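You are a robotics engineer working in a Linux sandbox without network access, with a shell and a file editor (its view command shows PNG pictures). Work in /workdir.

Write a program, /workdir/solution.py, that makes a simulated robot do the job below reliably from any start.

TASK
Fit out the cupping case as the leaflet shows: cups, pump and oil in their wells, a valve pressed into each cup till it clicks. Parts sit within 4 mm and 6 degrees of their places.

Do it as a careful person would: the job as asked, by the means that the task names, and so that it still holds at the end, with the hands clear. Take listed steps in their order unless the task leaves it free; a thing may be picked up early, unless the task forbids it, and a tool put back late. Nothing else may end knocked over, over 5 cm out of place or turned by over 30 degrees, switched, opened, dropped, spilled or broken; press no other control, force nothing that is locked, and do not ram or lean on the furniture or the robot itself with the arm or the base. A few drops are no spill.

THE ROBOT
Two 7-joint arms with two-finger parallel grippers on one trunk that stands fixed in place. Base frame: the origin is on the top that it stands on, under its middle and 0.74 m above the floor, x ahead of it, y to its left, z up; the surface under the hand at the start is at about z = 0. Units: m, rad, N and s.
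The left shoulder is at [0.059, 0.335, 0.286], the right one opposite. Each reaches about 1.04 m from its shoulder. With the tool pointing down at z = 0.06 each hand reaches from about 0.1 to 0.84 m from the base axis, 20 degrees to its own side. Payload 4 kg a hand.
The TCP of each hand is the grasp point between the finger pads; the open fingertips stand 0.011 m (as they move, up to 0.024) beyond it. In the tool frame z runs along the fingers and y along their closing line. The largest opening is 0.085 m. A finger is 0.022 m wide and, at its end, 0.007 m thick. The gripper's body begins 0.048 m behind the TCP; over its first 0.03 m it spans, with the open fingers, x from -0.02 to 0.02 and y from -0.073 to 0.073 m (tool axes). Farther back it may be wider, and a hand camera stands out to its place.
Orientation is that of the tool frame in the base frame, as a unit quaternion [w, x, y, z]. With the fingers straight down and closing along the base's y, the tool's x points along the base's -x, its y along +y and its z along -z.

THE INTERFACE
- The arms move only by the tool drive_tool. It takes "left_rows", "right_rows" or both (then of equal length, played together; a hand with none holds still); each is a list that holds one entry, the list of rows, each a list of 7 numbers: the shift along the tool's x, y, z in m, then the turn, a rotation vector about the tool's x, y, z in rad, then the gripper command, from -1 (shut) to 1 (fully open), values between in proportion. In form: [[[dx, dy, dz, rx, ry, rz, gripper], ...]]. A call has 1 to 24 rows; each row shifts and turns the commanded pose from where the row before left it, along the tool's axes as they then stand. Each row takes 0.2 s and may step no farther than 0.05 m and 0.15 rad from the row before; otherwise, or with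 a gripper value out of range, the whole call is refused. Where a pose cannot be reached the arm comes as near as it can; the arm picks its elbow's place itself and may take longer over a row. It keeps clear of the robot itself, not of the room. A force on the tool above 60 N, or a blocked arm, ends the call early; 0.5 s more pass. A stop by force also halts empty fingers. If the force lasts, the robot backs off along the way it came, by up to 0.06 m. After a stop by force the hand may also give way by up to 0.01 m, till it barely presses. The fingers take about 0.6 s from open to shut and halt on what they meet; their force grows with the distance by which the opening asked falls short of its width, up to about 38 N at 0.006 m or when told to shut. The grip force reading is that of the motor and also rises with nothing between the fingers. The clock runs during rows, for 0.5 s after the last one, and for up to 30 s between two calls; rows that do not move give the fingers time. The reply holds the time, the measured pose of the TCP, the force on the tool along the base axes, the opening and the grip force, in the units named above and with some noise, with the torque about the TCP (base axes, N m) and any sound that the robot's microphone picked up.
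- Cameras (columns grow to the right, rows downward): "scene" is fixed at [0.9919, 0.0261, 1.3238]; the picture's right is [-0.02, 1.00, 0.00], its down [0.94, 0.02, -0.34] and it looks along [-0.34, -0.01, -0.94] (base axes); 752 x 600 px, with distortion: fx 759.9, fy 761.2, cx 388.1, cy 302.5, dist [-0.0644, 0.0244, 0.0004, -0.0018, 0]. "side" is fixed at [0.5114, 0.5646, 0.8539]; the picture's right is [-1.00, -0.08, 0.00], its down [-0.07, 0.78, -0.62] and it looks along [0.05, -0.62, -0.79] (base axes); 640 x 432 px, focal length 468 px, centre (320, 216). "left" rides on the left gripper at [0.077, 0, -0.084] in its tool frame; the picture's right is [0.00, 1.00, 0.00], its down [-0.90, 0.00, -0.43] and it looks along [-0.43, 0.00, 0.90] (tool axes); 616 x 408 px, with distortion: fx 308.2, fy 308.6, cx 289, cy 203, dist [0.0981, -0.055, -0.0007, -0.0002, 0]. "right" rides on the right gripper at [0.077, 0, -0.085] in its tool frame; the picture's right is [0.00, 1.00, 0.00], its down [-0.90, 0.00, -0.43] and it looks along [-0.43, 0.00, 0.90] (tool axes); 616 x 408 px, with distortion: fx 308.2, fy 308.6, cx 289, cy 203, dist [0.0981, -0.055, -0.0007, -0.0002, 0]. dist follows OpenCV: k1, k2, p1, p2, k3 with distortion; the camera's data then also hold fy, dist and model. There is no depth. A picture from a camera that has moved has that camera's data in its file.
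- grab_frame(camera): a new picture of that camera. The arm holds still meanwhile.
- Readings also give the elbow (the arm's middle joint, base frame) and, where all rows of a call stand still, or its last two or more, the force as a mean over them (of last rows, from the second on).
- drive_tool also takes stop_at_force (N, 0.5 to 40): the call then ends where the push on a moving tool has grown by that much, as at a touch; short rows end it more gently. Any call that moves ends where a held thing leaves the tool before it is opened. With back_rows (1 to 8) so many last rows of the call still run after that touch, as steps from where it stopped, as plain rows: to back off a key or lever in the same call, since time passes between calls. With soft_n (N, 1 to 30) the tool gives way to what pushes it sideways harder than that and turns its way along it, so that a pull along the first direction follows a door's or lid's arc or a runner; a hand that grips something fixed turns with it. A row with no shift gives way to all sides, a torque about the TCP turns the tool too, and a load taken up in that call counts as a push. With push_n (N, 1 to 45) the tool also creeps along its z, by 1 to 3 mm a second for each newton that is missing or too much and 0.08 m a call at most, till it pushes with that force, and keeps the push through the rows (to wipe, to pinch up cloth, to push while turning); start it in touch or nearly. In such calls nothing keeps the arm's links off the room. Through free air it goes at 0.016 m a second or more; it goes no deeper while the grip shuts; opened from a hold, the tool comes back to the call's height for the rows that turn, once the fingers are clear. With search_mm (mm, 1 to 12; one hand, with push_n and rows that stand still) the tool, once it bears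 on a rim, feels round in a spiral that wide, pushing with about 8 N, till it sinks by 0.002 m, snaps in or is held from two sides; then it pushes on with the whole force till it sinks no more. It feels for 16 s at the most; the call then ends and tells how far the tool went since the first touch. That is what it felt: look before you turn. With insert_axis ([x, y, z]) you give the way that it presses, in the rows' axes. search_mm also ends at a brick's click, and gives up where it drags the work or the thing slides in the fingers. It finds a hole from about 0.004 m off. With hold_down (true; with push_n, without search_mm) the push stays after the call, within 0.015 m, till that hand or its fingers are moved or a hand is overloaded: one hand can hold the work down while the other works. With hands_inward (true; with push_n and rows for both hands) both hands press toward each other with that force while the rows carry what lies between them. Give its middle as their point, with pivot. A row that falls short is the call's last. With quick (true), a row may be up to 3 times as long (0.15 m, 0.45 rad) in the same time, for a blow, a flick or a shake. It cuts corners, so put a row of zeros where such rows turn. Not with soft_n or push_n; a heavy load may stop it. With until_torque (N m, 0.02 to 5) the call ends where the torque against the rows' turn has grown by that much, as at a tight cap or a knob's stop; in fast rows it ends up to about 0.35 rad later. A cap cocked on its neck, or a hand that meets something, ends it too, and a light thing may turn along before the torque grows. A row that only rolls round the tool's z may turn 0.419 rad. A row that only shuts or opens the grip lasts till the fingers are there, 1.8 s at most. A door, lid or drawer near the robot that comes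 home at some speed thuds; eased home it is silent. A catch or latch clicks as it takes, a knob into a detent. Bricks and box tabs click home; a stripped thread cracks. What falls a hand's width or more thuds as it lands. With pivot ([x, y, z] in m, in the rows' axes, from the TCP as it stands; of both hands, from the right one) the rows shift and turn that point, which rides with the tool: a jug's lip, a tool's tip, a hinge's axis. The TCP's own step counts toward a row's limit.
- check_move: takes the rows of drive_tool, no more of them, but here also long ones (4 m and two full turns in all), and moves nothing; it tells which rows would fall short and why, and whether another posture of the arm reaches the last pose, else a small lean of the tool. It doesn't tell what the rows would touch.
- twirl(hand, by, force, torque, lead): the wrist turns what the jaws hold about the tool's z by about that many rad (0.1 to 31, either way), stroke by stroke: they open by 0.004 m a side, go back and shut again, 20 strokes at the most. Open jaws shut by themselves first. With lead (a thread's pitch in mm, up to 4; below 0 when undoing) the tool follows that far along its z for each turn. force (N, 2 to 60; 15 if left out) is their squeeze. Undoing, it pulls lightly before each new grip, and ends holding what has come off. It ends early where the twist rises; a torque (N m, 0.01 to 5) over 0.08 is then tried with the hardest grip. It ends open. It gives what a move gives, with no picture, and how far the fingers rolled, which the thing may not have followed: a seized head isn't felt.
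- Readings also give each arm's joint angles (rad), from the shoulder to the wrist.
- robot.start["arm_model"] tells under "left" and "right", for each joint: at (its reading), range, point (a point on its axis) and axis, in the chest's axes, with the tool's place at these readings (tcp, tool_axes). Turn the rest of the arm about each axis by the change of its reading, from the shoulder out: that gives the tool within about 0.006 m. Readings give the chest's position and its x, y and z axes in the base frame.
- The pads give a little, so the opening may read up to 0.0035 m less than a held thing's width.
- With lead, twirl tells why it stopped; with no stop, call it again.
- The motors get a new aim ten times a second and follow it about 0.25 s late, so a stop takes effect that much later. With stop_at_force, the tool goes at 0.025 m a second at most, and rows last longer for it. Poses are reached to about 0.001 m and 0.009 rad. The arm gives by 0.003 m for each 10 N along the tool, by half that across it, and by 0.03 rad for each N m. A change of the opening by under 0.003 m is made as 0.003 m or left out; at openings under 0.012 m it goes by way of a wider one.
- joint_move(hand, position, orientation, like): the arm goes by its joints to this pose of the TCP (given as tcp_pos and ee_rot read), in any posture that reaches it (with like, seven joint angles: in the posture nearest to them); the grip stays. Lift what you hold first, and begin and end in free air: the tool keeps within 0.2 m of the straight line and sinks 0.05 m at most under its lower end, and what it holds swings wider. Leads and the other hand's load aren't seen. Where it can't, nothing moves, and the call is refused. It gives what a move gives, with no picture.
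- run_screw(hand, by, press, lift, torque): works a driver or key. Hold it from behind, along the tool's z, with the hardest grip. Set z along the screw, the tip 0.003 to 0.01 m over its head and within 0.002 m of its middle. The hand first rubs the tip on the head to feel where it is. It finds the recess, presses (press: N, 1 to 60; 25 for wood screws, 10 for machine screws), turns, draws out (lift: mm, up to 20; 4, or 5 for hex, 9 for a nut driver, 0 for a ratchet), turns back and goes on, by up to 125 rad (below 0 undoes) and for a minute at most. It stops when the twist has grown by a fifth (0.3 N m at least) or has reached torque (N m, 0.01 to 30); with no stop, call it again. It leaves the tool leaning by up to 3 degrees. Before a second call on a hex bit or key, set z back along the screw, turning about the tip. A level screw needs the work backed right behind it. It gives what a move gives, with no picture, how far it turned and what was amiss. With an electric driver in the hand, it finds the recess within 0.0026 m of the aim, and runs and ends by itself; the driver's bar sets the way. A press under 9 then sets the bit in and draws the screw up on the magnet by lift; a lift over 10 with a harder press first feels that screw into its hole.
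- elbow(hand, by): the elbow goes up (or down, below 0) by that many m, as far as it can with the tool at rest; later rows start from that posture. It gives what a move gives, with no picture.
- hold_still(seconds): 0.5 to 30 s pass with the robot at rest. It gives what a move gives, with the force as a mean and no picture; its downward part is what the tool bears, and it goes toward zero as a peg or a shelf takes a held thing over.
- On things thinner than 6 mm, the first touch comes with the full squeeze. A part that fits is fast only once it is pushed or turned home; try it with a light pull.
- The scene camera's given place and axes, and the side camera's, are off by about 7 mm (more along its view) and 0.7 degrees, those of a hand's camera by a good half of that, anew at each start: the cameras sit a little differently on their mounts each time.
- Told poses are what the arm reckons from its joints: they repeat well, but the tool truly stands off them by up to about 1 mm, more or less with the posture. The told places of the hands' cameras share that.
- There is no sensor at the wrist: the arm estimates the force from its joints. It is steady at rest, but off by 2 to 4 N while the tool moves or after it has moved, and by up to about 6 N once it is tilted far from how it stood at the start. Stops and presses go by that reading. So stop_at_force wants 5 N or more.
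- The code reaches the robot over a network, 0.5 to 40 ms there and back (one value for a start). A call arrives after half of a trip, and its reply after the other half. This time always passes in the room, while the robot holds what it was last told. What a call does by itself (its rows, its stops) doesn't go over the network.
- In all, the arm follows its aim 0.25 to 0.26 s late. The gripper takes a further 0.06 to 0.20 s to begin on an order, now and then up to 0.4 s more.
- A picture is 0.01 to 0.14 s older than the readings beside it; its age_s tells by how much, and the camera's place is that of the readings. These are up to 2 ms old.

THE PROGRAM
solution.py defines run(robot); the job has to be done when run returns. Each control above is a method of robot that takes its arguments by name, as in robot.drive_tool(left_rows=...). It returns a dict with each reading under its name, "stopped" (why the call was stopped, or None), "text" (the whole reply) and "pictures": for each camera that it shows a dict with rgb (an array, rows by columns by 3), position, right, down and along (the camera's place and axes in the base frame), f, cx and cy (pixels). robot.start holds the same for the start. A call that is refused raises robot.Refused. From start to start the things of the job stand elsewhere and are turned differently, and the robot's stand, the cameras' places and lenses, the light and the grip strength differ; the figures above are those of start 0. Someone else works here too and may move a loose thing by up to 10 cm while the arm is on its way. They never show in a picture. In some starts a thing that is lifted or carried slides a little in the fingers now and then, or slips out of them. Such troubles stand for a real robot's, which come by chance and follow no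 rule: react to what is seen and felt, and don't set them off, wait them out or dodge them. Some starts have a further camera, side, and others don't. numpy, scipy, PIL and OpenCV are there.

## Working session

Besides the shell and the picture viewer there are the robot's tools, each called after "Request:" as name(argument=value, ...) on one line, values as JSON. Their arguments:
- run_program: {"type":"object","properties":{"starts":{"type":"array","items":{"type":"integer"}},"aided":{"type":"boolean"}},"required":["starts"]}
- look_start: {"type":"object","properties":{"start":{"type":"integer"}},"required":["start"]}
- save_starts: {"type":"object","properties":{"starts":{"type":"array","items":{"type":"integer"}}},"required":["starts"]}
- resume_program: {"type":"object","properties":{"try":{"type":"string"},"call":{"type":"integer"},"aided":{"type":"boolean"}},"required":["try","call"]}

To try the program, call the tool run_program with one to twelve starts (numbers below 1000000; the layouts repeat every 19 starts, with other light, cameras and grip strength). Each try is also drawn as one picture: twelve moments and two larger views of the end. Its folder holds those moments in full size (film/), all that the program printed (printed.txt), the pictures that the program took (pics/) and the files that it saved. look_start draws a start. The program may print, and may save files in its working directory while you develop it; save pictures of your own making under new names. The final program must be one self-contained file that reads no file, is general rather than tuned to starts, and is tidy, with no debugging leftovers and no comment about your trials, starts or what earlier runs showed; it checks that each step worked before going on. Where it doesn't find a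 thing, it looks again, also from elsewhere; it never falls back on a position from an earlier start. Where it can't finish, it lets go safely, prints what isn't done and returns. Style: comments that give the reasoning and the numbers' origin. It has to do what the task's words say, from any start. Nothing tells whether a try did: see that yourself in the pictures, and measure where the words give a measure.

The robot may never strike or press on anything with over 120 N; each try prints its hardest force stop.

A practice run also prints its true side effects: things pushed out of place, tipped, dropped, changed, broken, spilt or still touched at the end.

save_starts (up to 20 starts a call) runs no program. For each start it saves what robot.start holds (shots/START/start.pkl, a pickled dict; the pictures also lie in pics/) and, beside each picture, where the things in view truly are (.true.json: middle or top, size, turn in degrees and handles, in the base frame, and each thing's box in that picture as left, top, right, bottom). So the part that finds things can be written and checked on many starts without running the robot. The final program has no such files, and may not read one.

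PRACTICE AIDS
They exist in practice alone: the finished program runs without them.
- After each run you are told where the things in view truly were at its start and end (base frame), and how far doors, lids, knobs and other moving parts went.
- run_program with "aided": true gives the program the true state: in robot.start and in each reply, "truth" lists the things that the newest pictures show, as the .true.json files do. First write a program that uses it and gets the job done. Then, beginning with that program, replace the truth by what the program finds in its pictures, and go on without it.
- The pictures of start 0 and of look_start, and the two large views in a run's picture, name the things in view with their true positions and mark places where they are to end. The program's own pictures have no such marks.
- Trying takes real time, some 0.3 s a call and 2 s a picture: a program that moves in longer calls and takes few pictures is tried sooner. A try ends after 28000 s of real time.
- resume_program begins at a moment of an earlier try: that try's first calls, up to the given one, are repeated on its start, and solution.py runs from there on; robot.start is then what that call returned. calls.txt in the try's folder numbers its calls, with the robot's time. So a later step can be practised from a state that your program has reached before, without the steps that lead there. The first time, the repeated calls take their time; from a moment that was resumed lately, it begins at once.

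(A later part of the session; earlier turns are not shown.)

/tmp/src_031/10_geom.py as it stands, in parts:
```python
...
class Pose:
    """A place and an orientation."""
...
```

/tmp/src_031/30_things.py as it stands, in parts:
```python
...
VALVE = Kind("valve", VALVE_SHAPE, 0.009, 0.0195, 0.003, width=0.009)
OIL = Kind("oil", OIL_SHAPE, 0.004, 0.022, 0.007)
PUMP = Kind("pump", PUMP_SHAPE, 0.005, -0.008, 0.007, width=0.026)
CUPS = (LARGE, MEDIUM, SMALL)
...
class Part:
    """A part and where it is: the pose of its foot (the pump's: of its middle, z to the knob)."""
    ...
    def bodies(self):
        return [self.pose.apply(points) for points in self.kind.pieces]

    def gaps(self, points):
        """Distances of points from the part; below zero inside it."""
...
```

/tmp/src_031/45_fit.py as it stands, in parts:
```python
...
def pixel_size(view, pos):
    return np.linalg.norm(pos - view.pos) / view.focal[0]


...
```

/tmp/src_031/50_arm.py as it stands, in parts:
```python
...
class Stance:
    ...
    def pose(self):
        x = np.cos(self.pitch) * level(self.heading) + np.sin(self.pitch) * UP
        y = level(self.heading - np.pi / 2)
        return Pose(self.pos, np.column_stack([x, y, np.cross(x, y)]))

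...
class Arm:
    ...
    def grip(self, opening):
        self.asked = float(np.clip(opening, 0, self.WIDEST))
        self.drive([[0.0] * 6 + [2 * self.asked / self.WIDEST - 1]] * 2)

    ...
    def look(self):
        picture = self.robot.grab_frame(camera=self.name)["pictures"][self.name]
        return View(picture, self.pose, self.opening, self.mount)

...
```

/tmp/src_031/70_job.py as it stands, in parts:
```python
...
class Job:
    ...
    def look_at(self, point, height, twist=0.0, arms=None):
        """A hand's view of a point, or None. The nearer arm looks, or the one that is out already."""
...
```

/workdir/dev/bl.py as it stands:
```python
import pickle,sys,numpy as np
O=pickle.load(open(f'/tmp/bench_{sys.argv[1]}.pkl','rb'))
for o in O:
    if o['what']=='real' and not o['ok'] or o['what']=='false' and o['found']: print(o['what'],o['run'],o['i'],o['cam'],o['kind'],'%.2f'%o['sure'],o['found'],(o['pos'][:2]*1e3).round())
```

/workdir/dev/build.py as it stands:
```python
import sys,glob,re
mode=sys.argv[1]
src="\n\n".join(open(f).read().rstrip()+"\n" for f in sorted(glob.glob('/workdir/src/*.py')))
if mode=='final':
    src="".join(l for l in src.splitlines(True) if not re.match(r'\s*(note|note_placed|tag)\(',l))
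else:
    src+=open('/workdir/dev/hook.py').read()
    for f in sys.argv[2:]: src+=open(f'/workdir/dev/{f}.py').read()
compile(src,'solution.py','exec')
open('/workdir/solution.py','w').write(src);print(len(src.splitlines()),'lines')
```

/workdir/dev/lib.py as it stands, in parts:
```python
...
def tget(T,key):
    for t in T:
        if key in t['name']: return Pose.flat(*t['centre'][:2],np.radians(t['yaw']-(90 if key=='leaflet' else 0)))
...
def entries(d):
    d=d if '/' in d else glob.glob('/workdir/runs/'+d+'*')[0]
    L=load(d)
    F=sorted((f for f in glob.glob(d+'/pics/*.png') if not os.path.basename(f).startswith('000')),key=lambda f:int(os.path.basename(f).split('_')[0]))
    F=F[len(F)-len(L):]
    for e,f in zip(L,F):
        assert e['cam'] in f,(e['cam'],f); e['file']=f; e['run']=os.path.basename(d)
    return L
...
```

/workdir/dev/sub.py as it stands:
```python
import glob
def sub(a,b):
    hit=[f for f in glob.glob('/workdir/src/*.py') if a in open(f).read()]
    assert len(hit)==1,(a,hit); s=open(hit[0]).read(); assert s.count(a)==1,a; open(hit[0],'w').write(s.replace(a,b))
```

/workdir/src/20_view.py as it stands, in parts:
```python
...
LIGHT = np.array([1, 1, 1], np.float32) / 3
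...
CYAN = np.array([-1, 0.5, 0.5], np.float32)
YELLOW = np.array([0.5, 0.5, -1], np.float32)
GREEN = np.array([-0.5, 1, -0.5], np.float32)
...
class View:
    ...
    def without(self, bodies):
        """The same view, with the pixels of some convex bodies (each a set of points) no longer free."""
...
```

```bash
cd /workdir; python3 - <<'E'
import sys; sys.path.insert(0,'dev')
from sub import sub
sub('''# For each family of parts: the colour measure in which its plainest piece stands out, by how much
# at least (half of the usual), where on the axis that piece is, and about its radius.
MARKS = (((PUMP,), GREEN, 0.12, 0.0, 0.016), ((VALVE,), YELLOW, 0.35, 0.017, 0.007),
         ((OIL,), -LIGHT, 0.2, 0.068, 0.010), (CUPS, CYAN, 0.06, 0.026, 0.02))
''','''# For each family of parts: the colour measure in which its plainest piece stands out, by how much
# at least (half of the usual), where on the axis that piece is, about its radius, and the rating
# that lies between those of its outline and of look-alikes, such as a tray's corner, from afar.
MARKS = (((PUMP,), GREEN, 0.12, 0.0, 0.016, 0.45), ((VALVE,), YELLOW, 0.35, 0.017, 0.007, 0.52),
         ((OIL,), -LIGHT, 0.2, 0.068, 0.010, 0.37), (CUPS, CYAN - LIGHT / 4, 0.06, 0.026, 0.02, 0.47))
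''')
sub('''    """The parts in a view. Real ones rate 0.4 to 0.7; a tray's corner can pass for half a cup."""
    found = []
    for kinds, colour, least, along, radius in MARKS:
''','''    """The parts in a view."""
    found = []
    for kinds, colour, least, along, radius, enough in MARKS:
''')
sub("if any(part.gaps(spot[None])[0] < 0.003 for _, part in found):","if any(part.gaps(spot[None])[0] < 0.003 for part in found):")
sub('''            if sure > (0.36 if kind in (OIL, PUMP) else 0.45):
                found.append((sure, Part(kind, pose)))
    return [part for _, part in found]''','''            # With pixels of under a millimetre, look-alikes fit less well.
            if sure > enough - 0.06 * (pixel_size(view, spot) < 0.001):
                found.append(Part(kind, pose))
    return found''')
sub('''        view = view.without(body for part in found for body in part.bodies())
        hidden''','''        # Valves and the pump are too low to hide another part from above.
        view = view.without(body for part in found if part.kind not in (VALVE, PUMP) for body in part.bodies())
        hidden''')
sub('''            # If no grip suits, what stands in the way may have been seen amiss from afar.
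            view = grip.arm.look() if grip else self.look_at(part.pose.pos, 0.16)
''','''            # If no grip suits, what stands in the way may have been seen amiss; so look from several sides.
            view = grip.arm.look() if grip else self.look_at(part.pose.pos, 0.16, (0.0, 1.2, -1.2)[int(looks) % 3])
''')
E
sed -n '/^def spots/,/^    step/p' src/47_parts.py
cat > /tmp/a.py <<'E'
import sys; sys.path.insert(0,'/workdir/dev')
from lib import *
for r in '022_start124 017_start109 022_start128 020_start118 029_start144 027_start132'.split():
    L=[e for e in entries('runs/'+r)[:130] if e['tag']=='over']
    print(r,[((Pose(*e['case']).pos-tget(e['truth'],'case').pos)[:2]*1e3).round(1).tolist() for e in L[::4]])
E
python3 /tmp/a.py; export OMP_NUM_THREADS=1 OPENBLAS_NUM_THREADS=1; python3 dev/bench.py e; python3 dev/bl.py e
```

```text
def spots(view, colour, least, height, radius):
    """Points at some height over the table where a colour measure stands out from two thirds
    of a ring round them, the clearest first."""
    step = 0.0025
022_start124 [[0.2, -0.5], [0.1, -0.6], [-0.2, -0.3], [0.1, 0.1]]
017_start109 [[-1.2, 1.3], [-0.9, 0.8], [-0.2, -1.0], [-0.1, -1.3]]
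022_start128 [[-0.7, 0.9], [-0.9, 0.9], [-0.4, 0.6], [-0.5, 0.2]]
020_start118 [[-0.0, -0.9], [0.2, -1.1], [-0.0, -1.0], [0.2, -1.2]]
029_start144 [[-0.2, 1.0], [0.1, 0.9], [-0.6, 1.1], [-0.2, 0.7], [-50.4, 51.0], [10.8, 9.6], [10.7, 9.4], [8.8, 7.9], [8.9, 7.8]]
027_start132 [[-0.3, -0.2], [-0.1, 0.0], [-0.4, 0.1], [-0.3, -0.4]]
scene time 1.03
   cup 162 miss 0 wrong 0 sure [0.53 0.56 0.62] err [ 2.1  6.7 12.7] | false 184 taken 5 [0.52 0.53 0.55 0.61]
   lve 162 miss 0 wrong 0 sure [0.57 0.59 0.63] err [2.1 5.7 9. ] | false 25 taken 0 [0.43 0.44 0.45 0.45]
   oil 27 miss 2 wrong 0 sure [0.3  0.34 0.55] err [2.  4.9 7.2] | false 437 taken 0 [0.35 0.35 0.36 0.37]
   ump 29 miss 0 wrong 0 sure [0.55 0.55 0.61] err [3.2 8.4 8.7] | false 31 taken 0 [0.34 0.34 0.34 0.34]
hand time 0.58
   cup 379 miss 1 wrong 0 sure [0.47 0.53 0.61] err [1.1 1.9 3. ] | false 250 taken 0 [0.32 0.33 0.34 0.34]
   lve 242 miss 0 wrong 0 sure [0.61 0.62 0.68] err [1.  1.9 2.3] | false 65 taken 0 [0.34 0.34 0.36 0.46]
   oil 37 miss 0 wrong 0 sure [0.37 0.39 0.45] err [1.1 2.6 3.9] | false 1120 taken 0 [0.24 0.25 0.25 0.26]
   ump 84 miss 0 wrong 0 sure [0.53 0.55 0.59] err [1.1 1.9 2.5] | false 226 taken 0 [0.27 0.28 0.28 0.29]
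false 027_start133 0 scene small cup 0.47 True [ 27. -40.]
real 027_start134 0 scene oil 0.29 False [251.  65.]
false 027_start138 0 scene small cup 0.55 True [ 791. -761.]
false 027_start139 0 scene small cup 0.61 True [ 209. -753.]
false 027_start139 0 scene large cup 0.52 True [349. 207.]
false 027_start141 0 scene small cup 0.53 True [358. 203.]
real 027_start145 0 scene oil 0.32 False [182.  74.]
real 031_start148 139 hand small cup 0.37 False [ 744. -245.]
```

```bash
cd /workdir; grep -h DROP runs/023*/out.txt | cut -c1-190; python3 dev/slides.py 15 2>&1 | cut -c1-170 | tail -40
```

```text
[79 107] DROP large cup from [0.442, -0.261, 0.1] [([0.446, -0.331, 0.029], 113, -153.0, '')]
[127 154] DROP medium cup from [0.517, -0.234, 0.111] [([0.522, -0.225, 0.051], 2, 69.0, 'case')]
[172 202] DROP small cup from [0.498, -0.343, 0.111] [([0.494, -0.382, 0.021], 90, -162.0, '')]
[196 230] DROP valve from [0.56, -0.041, 0.069] [([0.537, -0.055, 0.017], 90, -146.0, 'case')]
[220 257] DROP valve from [0.581, -0.087, 0.086] [([0.596, -0.124, 0.017], 90, 28.0, 'case')]
[244 285] DROP valve from [0.514, -0.125, 0.085] [([0.542, -0.053, 0.016], 90, -144.0, 'case'), ([0.524, -0.054, 0.016], 90, 39.0, 'case')]
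[270 316] DROP valve from [0.541, 0.038, 0.073] [([0.455, 0.059, 0.007], 90, -37.0, '')]
[294 338] DROP valve from [0.562, 0.098, 0.06] [([0.427, 0.137, 0.012], 90, 107.0, '')]
[318 363] DROP valve from [0.537, 0.057, 0.065] [([0.544, 0.023, 0.008], 90, 29.0, '')]
[342 391] DROP oil from [0.372, 0.103, 0.081] [([0.402, 0.053, 0.015], 90, 60.0, '')]
[366 414] DROP pump from [0.462, 0.144, 0.065] [([0.479, 0.16, 0.023], 135, 168.0, '')]
[109 142] DROP medium cup from [0.568, -0.085, 0.072] [([0.492, -0.033, 0.033], 126, -43.0, 'case')]
[154 195] DROP small cup from [0.605, -0.02, 0.071] [([0.734, -0.044, 0.016], 90, -99.0, '')]
[178 224] DROP valve from [0.414, 0.19, 0.062] [([0.46, 0.155, 0.008], 90, 93.0, '')]
[202 253] DROP valve from [0.459, 0.08, 0.074] [([0.462, 0.072, 0.034], 0, 131.0, 'case')]
[226 277] DROP valve from [0.39, 0.08, 0.073] [([0.257, 0.17, 0.012], 90, -65.0, '')]
[250 300] DROP valve from [0.467, 0.124, 0.07] [([0.489, 0.107, 0.021], 140, -55.0, 'case')]
[274 327] DROP valve from [0.398, 0.118, 0.081] [([0.4, 0.116, 0.013], 0, 139.0, '')]
[298 350] DROP valve from [0.383, 0.21, 0.064] [([0.339, 0.239, 0.019], 100, 1.0, '')]
[322 375] DROP oil from [0.339, 0.107, 0.101] [([0.334, -0.016, 0.015], 90, 125.0, '')]
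[346 401] DROP pump from [0.44, 0.083, 0.086] [([0.465, 0.109, 0.034], 45, 137.0, 'case')]
[79 108] DROP large cup from [0.463, -0.252, 0.071] [([0.479, -0.21, 0.05], 2, 80.0, 'case')]
[124 157] DROP medium cup from [0.498, -0.364, 0.112] [([0.505, -0.35, 0.033], 0, 93.0, '')]
[169 210] DROP small cup from [0.554, -0.163, 0.072] [([0.52, -0.096, 0.037], 90, -96.0, 'case')]
[195 246] DROP valve from [0.448, -0.07, 0.085] [([0.478, -0.114, 0.017], 90, 80.0, 'case')]
[219 271] DROP valve from [0.543, 0.144, 0.061] [([0.578, 0.132, 0.012], 90, 102.0, '')]
[243 300] DROP valve from [0.507, 0.091, 0.065] [([0.451, 0.077, 0.008], 90, 104.0, '')]
[267 325] DROP valve from [0.561, 0.097, 0.066] [([0.658, 0.042, 0.008], 90, -168.0, '')]
[291 353] DROP valve from [0.501, 0.087, 0.064] [([0.492, 0.084, 0.008], 90, 41.0, ''), ([0.452, 0.072, 0.008], 90, 104.0, '')]
[2118 2728] DROP oil from [0.441, 0.099, 0.079] [([0.478, 0.07, 0.032], 57, 40.0, '')]
[2142 2754] DROP pump from [0.592, 0.029, 0.065] []
[76 108] DROP large cup from [0.563, -0.004, 0.111] [([0.636, -0.064, 0.03], 111, -63.0, '')]
[121 156] DROP medium cup from [0.562, -0.207, 0.112] [([0.513, -0.238, 0.025], 90, -158.0, '')]
[238 299] DROP small cup from [0.492, -0.065, 0.111] [([0.456, -0.06, 0.038], 90, 66.0, 'case')]
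[262 326] DROP valve from [0.339, 0.18, 0.062] [([0.325, 0.144, 0.008], 90, 141.0, '')]
[286 353] DROP valve from [0.304, 0.208, 0.064] [([0.195, 0.148, 0.012], 90, -29.0, '')]
[310 377] DROP valve from [0.439, 0.032, 0.086] [([0.475, 0.012, 0.029], 90, 88.0, 'case')]
[334 405] DROP valve from [0.399, 0.044, 0.088] [([0.411, -0.006, 0.017], 90, -20.0, 'case')]
[358 433] DROP valve from [0.44, -0.028, 0.09] [([0.446, -0.032, 0.033], 36, 122.0, 'case')]
[382 461] DROP valve from [0.365, 0.079, 0.074] [([0.35, 0.086, 0.029], 90, -42.0, 'case')]
[406 490] DROP oil from [0.323, -0.032, 0.08] [([0.399, -0.067, 0.036], 81, -104.0, 'case')]
[430 516] DROP pump from [0.306, 0.085, 0.066] [([0.309, 0.085, 0.013], 27, -123.0, '')]
019_start103 343 glide oil bottle LEFT THE TOOL 1.7 s after
020_start116 370 hand pump LEFT THE TOOL 2.8 s after
022_start120 54 large vacuum cup gripped at 51 4.3 s before dz 3.7 tilt 0 1 z 0.0704 Fz -0.7
022_start122 135 small vacuum cup gripped at 134 1.6 s before dz -12.0 tilt 0 0 z 0.0748 Fz 2.0
022_start122 137 small vacuum cup gripped at 134 6.4 s before dz 3.8 tilt 0 48 z 0.073 Fz 0.6
022_start122 200 small vacuum cup gripped at 197 5.1 s before dz 4.6 tilt 0 0 z 0.0739 Fz 1.0
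022_start126 52 large vacuum cup gripped at 49 4.2 s before dz -3.3 tilt 0 1 z 0.0694 Fz 0.5
025_start125 420 hand pump gripped at 416 2.3 s before dz 3.0 tilt 10 9 z 0.0631 Fz 1.0
027_start135 121 medium vacuum cup gripped at 117 5.2 s before dz 4.2 tilt 0 1 z 0.072 Fz 0.4
027_start140 348 glide oil bottle gripped at 347 1.5 s before dz -23.2 tilt 1 1 z 0.0787 Fz -1.1
029_start144 529 glide oil bottle gripped at 528 1.6 s before dz -26.1 tilt 0 2 z 0.0794 Fz -1.0
030_start144 101 medium vacuum cup gripped at 100 1.5 s before dz -9.5 tilt 0 0 z 0.0732 Fz 1.6
747 grips
```

```bash
cd /workdir; python3 dev/build.py final; diff /tmp/final_031.py solution.py; awk 'length>120' solution.py; python3 -m pyflakes solution.py 2>&1 | head
```

```text
1625 lines
239a240,241
>         # Colours are false where a channel is clipped, as on a brightly lit tray; any change counts there.
>         clipped = view.sample(view.rgb, (pixels + 4 * normals)[:, None]).max(-1) > 250
241c243
<         self.normals, self.weights = normals, weights.astype(np.float32)
---
>         self.normals, self.weights = normals, (weights * ~clipped).astype(np.float32)
733,735c735,738
< # at least (half of the usual), where on the axis that piece is, and about its radius.
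< MARKS = (((PUMP,), GREEN, 0.12, 0.0, 0.016), ((VALVE,), YELLOW, 0.35, 0.017, 0.007),
<          ((OIL,), -LIGHT, 0.2, 0.068, 0.010), (CUPS, CYAN, 0.06, 0.026, 0.02))
---
> # at least (half of the usual), where on the axis that piece is, about its radius, and the rating
> # that lies between those of its outline and of look-alikes, such as a tray's corner, from afar.
> MARKS = (((PUMP,), GREEN, 0.12, 0.0, 0.016, 0.45), ((VALVE,), YELLOW, 0.35, 0.017, 0.007, 0.52),
>          ((OIL,), -LIGHT, 0.2, 0.068, 0.010, 0.37), (CUPS, CYAN - LIGHT / 4, 0.06, 0.026, 0.02, 0.47))
739c742
<     """Points at some height over the table where a colour measure stands out from three quarters
---
>     """Points at some height over the table where a colour measure stands out from two thirds
753c756
<     contrast = (plan[tuple(peaks.T)] - around[-1 - seen // 4, np.arange(len(peaks))]) * (seen > 5)
---
>     contrast = (plan[tuple(peaks.T)] - around[-1 - seen // 3, np.arange(len(peaks))]) * (seen > 5)
769c772
<     if kind is PUMP:
---
>     if kind is PUMP:    # its barrel fits either way round, so both ways are tried from the best place
770a774
>         results.append(settle(reversed_pump(results[-1][1])))
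780c784
<     """The parts in a view. Real ones rate 0.4 to 0.7; a tray's corner can pass for half a cup."""
---
>     """The parts in a view."""
782c786
<     for kinds, colour, least, along, radius in MARKS:
---
>     for kinds, colour, least, along, radius, enough in MARKS:
785c789
<             if any(part.gaps(spot[None])[0] < 0.003 for _, part in found):
---
>             if any(part.gaps(spot[None])[0] < 0.003 for part in found):
793,795c797,800
<             if sure > (0.36 if kind in (OIL, PUMP) else 0.45):
<                 found.append((sure, Part(kind, pose)))
<     return [part for _, part in found]
---
>             # With pixels of under a millimetre, look-alikes fit less well.
>             if sure > enough - 0.06 * (pixel_size(view, spot) < 0.001):
>                 found.append(Part(kind, pose))
>     return found
1055c1060,1061
<         view = view.without(body for part in found for body in part.bodies())
---
>         # Valves and the pump are too low to hide another part from above.
>         view = view.without(body for part in found if part.kind not in (VALVE, PUMP) for body in part.bodies())
1362,1363c1368,1369
<             # If no grip suits, what stands in the way may have been seen amiss from afar.
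<             view = grip.arm.look() if grip else self.look_at(part.pose.pos, 0.16)
---
>             # If no grip suits, what stands in the way may have been seen amiss; so look from several sides.
>             view = grip.arm.look() if grip else self.look_at(part.pose.pos, 0.16, (0.0, 1.2, -1.2)[int(looks) % 3])
python3.13: No module named pyflakes
```

Request:
run_program(starts=[148,150,158])

```text
start 148: the program ran to its end; ended at 433 s after 406 calls; force stops 0; side effects: none; picture: runs/034_start148/film.png
truly, at the start (base frame, m): cupping case middle [0.472, -0.025, 0.011], turned -146.0 degrees; large vacuum cup middle [0.631, -0.251, 0.033], turned 138.0 degrees; large vacuum cup middle [0.798, -0.186, 0.033], turned 138.0 degrees; medium vacuum cup middle [0.691, -0.305, 0.033], turned 138.0 degrees; medium vacuum cup middle [0.685, -0.192, 0.033], turned 138.0 degrees; small vacuum cup middle [0.744, -0.245, 0.033], turned 138.0 degrees; small vacuum cup middle [0.739, -0.132, 0.033], turned 138.0 degrees; hand pump middle [0.209, 0.157, 0.017], turned -146.0 degrees; glide oil bottle middle [0.242, 0.076, 0.042], turned 134.0 degrees; cup valve middle [0.382, 0.171, 0.018], turned 124.0 degrees; cup valve middle [0.345, 0.147, 0.018], turned 124.0 degrees; cup valve middle [0.355, 0.213, 0.018], turned 124.0 degrees; cup valve middle [0.317, 0.188, 0.018], turned 124.0 degrees; cup valve middle [0.327, 0.255, 0.018], turned 124.0 degrees; cup valve middle [0.289, 0.23, 0.018], turned 124.0 degrees; valve tray middle [0.271, 0.158, 0.007], turned 124.0 degrees
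truly, at the end (base frame, m): cupping case middle [0.472, -0.025, 0.011], turned -146.0 degrees; large vacuum cup middle [0.586, -0.028, 0.038], turned 138.0 degrees; large vacuum cup middle [0.545, 0.034, 0.038], turned 129.0 degrees; medium vacuum cup middle [0.522, -0.071, 0.038], turned 142.0 degrees; medium vacuum cup middle [0.481, -0.009, 0.038], turned 140.0 degrees; small vacuum cup middle [0.421, -0.051, 0.038], turned 135.0 degrees; small vacuum cup middle [0.463, -0.112, 0.038], turned 139.0 degrees; hand pump middle [0.452, 0.051, 0.022], turned -146.0 degrees; glide oil bottle middle [0.396, -0.112, 0.047], turned 158.0 degrees; cup valve middle [0.421, -0.051, 0.073], turned 128.0 degrees; cup valve middle [0.522, -0.071, 0.073], turned 128.0 degrees; cup valve middle [0.481, -0.009, 0.073], turned 122.0 degrees; cup valve middle [0.545, 0.034, 0.073], turned 121.0 degrees; cup valve middle [0.463, -0.112, 0.073], turned 122.0 degrees; cup valve middle [0.586, -0.028, 0.073], turned 120.0 degrees
The case is fitted out.

start 150: the program ran to its end; ended at 446 s after 414 calls; force stops 0; side effects: none; picture: runs/034_start150/film.png
truly, at the start (base frame, m): cupping case middle [0.483, -0.006, 0.011], turned 15.0 degrees; large vacuum cup middle [0.535, -0.33, 0.029], turned 42.0 degrees; large vacuum cup middle [0.743, -0.198, 0.033], turned 135.0 degrees; medium vacuum cup middle [0.629, -0.311, 0.033], turned 135.0 degrees; medium vacuum cup middle [0.629, -0.198, 0.033], turned 135.0 degrees; small vacuum cup middle [0.686, -0.255, 0.033], turned 135.0 degrees; small vacuum cup middle [0.686, -0.141, 0.033], turned 135.0 degrees; hand pump middle [0.208, 0.15, 0.017], turned -135.0 degrees; glide oil bottle middle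 [0.241, 0.098, 0.042], turned -52.0 degrees; cup valve middle [0.375, 0.198, 0.018], turned 135.0 degrees; cup valve middle [0.343, 0.166, 0.018], turned 135.0 degrees; cup valve middle [0.339, 0.233, 0.018], turned 135.0 degrees; cup valve middle [0.308, 0.202, 0.018], turned 135.0 degrees; cup valve middle [0.304, 0.269, 0.018], turned 135.0 degrees; cup valve middle [0.272, 0.237, 0.018], turned 135.0 degrees; leaflet middle [0.253, -0.213, 0.133], turned 137.0 degrees
truly, at the end (base frame, m): cupping case middle [0.483, -0.006, 0.011], turned 15.0 degrees; large vacuum cup middle [0.376, 0.033, 0.038], turned 41.0 degrees; large vacuum cup middle [0.393, -0.039, 0.038], turned -172.0 degrees; medium vacuum cup middle [0.469, -0.018, 0.038], turned 113.0 degrees; medium vacuum cup middle [0.451, 0.053, 0.038], turned 133.0 degrees; small vacuum cup middle [0.52, 0.071, 0.038], turned 169.0 degrees; small vacuum cup middle [0.538, 0.001, 0.038], turned 154.0 degrees; hand pump middle [0.477, -0.083, 0.022], turned 15.0 degrees; glide oil bottle middle [0.584, 0.051, 0.047], turned -49.0 degrees; cup valve middle [0.52, 0.071, 0.073], turned 140.0 degrees; cup valve middle [0.469, -0.018, 0.073], turned 135.0 degrees; cup valve middle [0.451, 0.053, 0.073], turned 139.0 degrees; cup valve middle [0.393, -0.039, 0.073], turned 134.0 degrees; cup valve middle [0.538, 0.001, 0.073], turned 137.0 degrees; cup valve middle [0.376, 0.033, 0.073], turned 138.0 degrees
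The case is fitted out.

start 158: the program ran to its end; ended at 450 s after 413 calls; force stops 0; side effects: none; picture: runs/034_start158/film.png
truly, at the start (base frame, m): cupping case middle [0.468, -0.008, 0.011], turned 166.0 degrees; large vacuum cup middle [0.295, -0.274, 0.029], turned -105.0 degrees; large vacuum cup middle [0.559, -0.319, 0.033], turned 88.0 degrees; medium vacuum cup middle [0.399, -0.313, 0.033], turned 88.0 degrees; medium vacuum cup middle [0.482, -0.236, 0.033], turned 88.0 degrees; small vacuum cup middle [0.479, -0.316, 0.033], turned 88.0 degrees; small vacuum cup middle [0.562, -0.239, 0.033], turned 88.0 degrees; hand pump middle [0.399, 0.31, 0.017], turned -178.0 degrees; glide oil bottle middle [0.347, 0.246, 0.042], turned 23.0 degrees; cup valve middle [0.554, 0.232, 0.018], turned 92.0 degrees; cup valve middle [0.509, 0.23, 0.018], turned 92.0 degrees; cup valve middle [0.552, 0.282, 0.018], turned 92.0 degrees; cup valve middle [0.507, 0.28, 0.018], turned 92.0 degrees; cup valve middle [0.55, 0.332, 0.018], turned 92.0 degrees; cup valve middle [0.505, 0.33, 0.018], turned 92.0 degrees; valve tray middle [0.452, 0.278, 0.007], turned 92.0 degrees
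truly, at the end (base frame, m): cupping case middle [0.468, -0.008, 0.011], turned 166.0 degrees; large vacuum cup middle [0.562, -0.023, 0.038], turned -76.0 degrees; large vacuum cup middle [0.542, -0.093, 0.038], turned 102.0 degrees; medium vacuum cup middle [0.484, -0.003, 0.038], turned 145.0 degrees; medium vacuum cup middle [0.467, -0.075, 0.038], turned 96.0 degrees; small vacuum cup middle [0.398, -0.059, 0.038], turned 124.0 degrees; small vacuum cup middle [0.415, 0.014, 0.038], turned 134.0 degrees; hand pump middle [0.509, 0.058, 0.022], turned 166.0 degrees; glide oil bottle middle [0.352, -0.008, 0.047], turned 81.0 degrees; cup valve middle [0.398, -0.059, 0.073], turned 88.0 degrees; cup valve middle [0.415, 0.014, 0.073], turned 98.0 degrees; cup valve middle [0.484, -0.003, 0.073], turned 94.0 degrees; cup valve middle [0.467, -0.075, 0.073], turned 88.0 degrees; cup valve middle [0.542, -0.094, 0.073], turned 97.0 degrees; cup valve middle [0.562, -0.023, 0.073], turned 91.0 degrees
The case is fitted out.
```

```bash
cd /workdir; cp solution.py dev/final_034.py.txt; cmp solution.py runs/034_start158/solution.py && echo "same as run 034"
```

```text
same as run 034
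```

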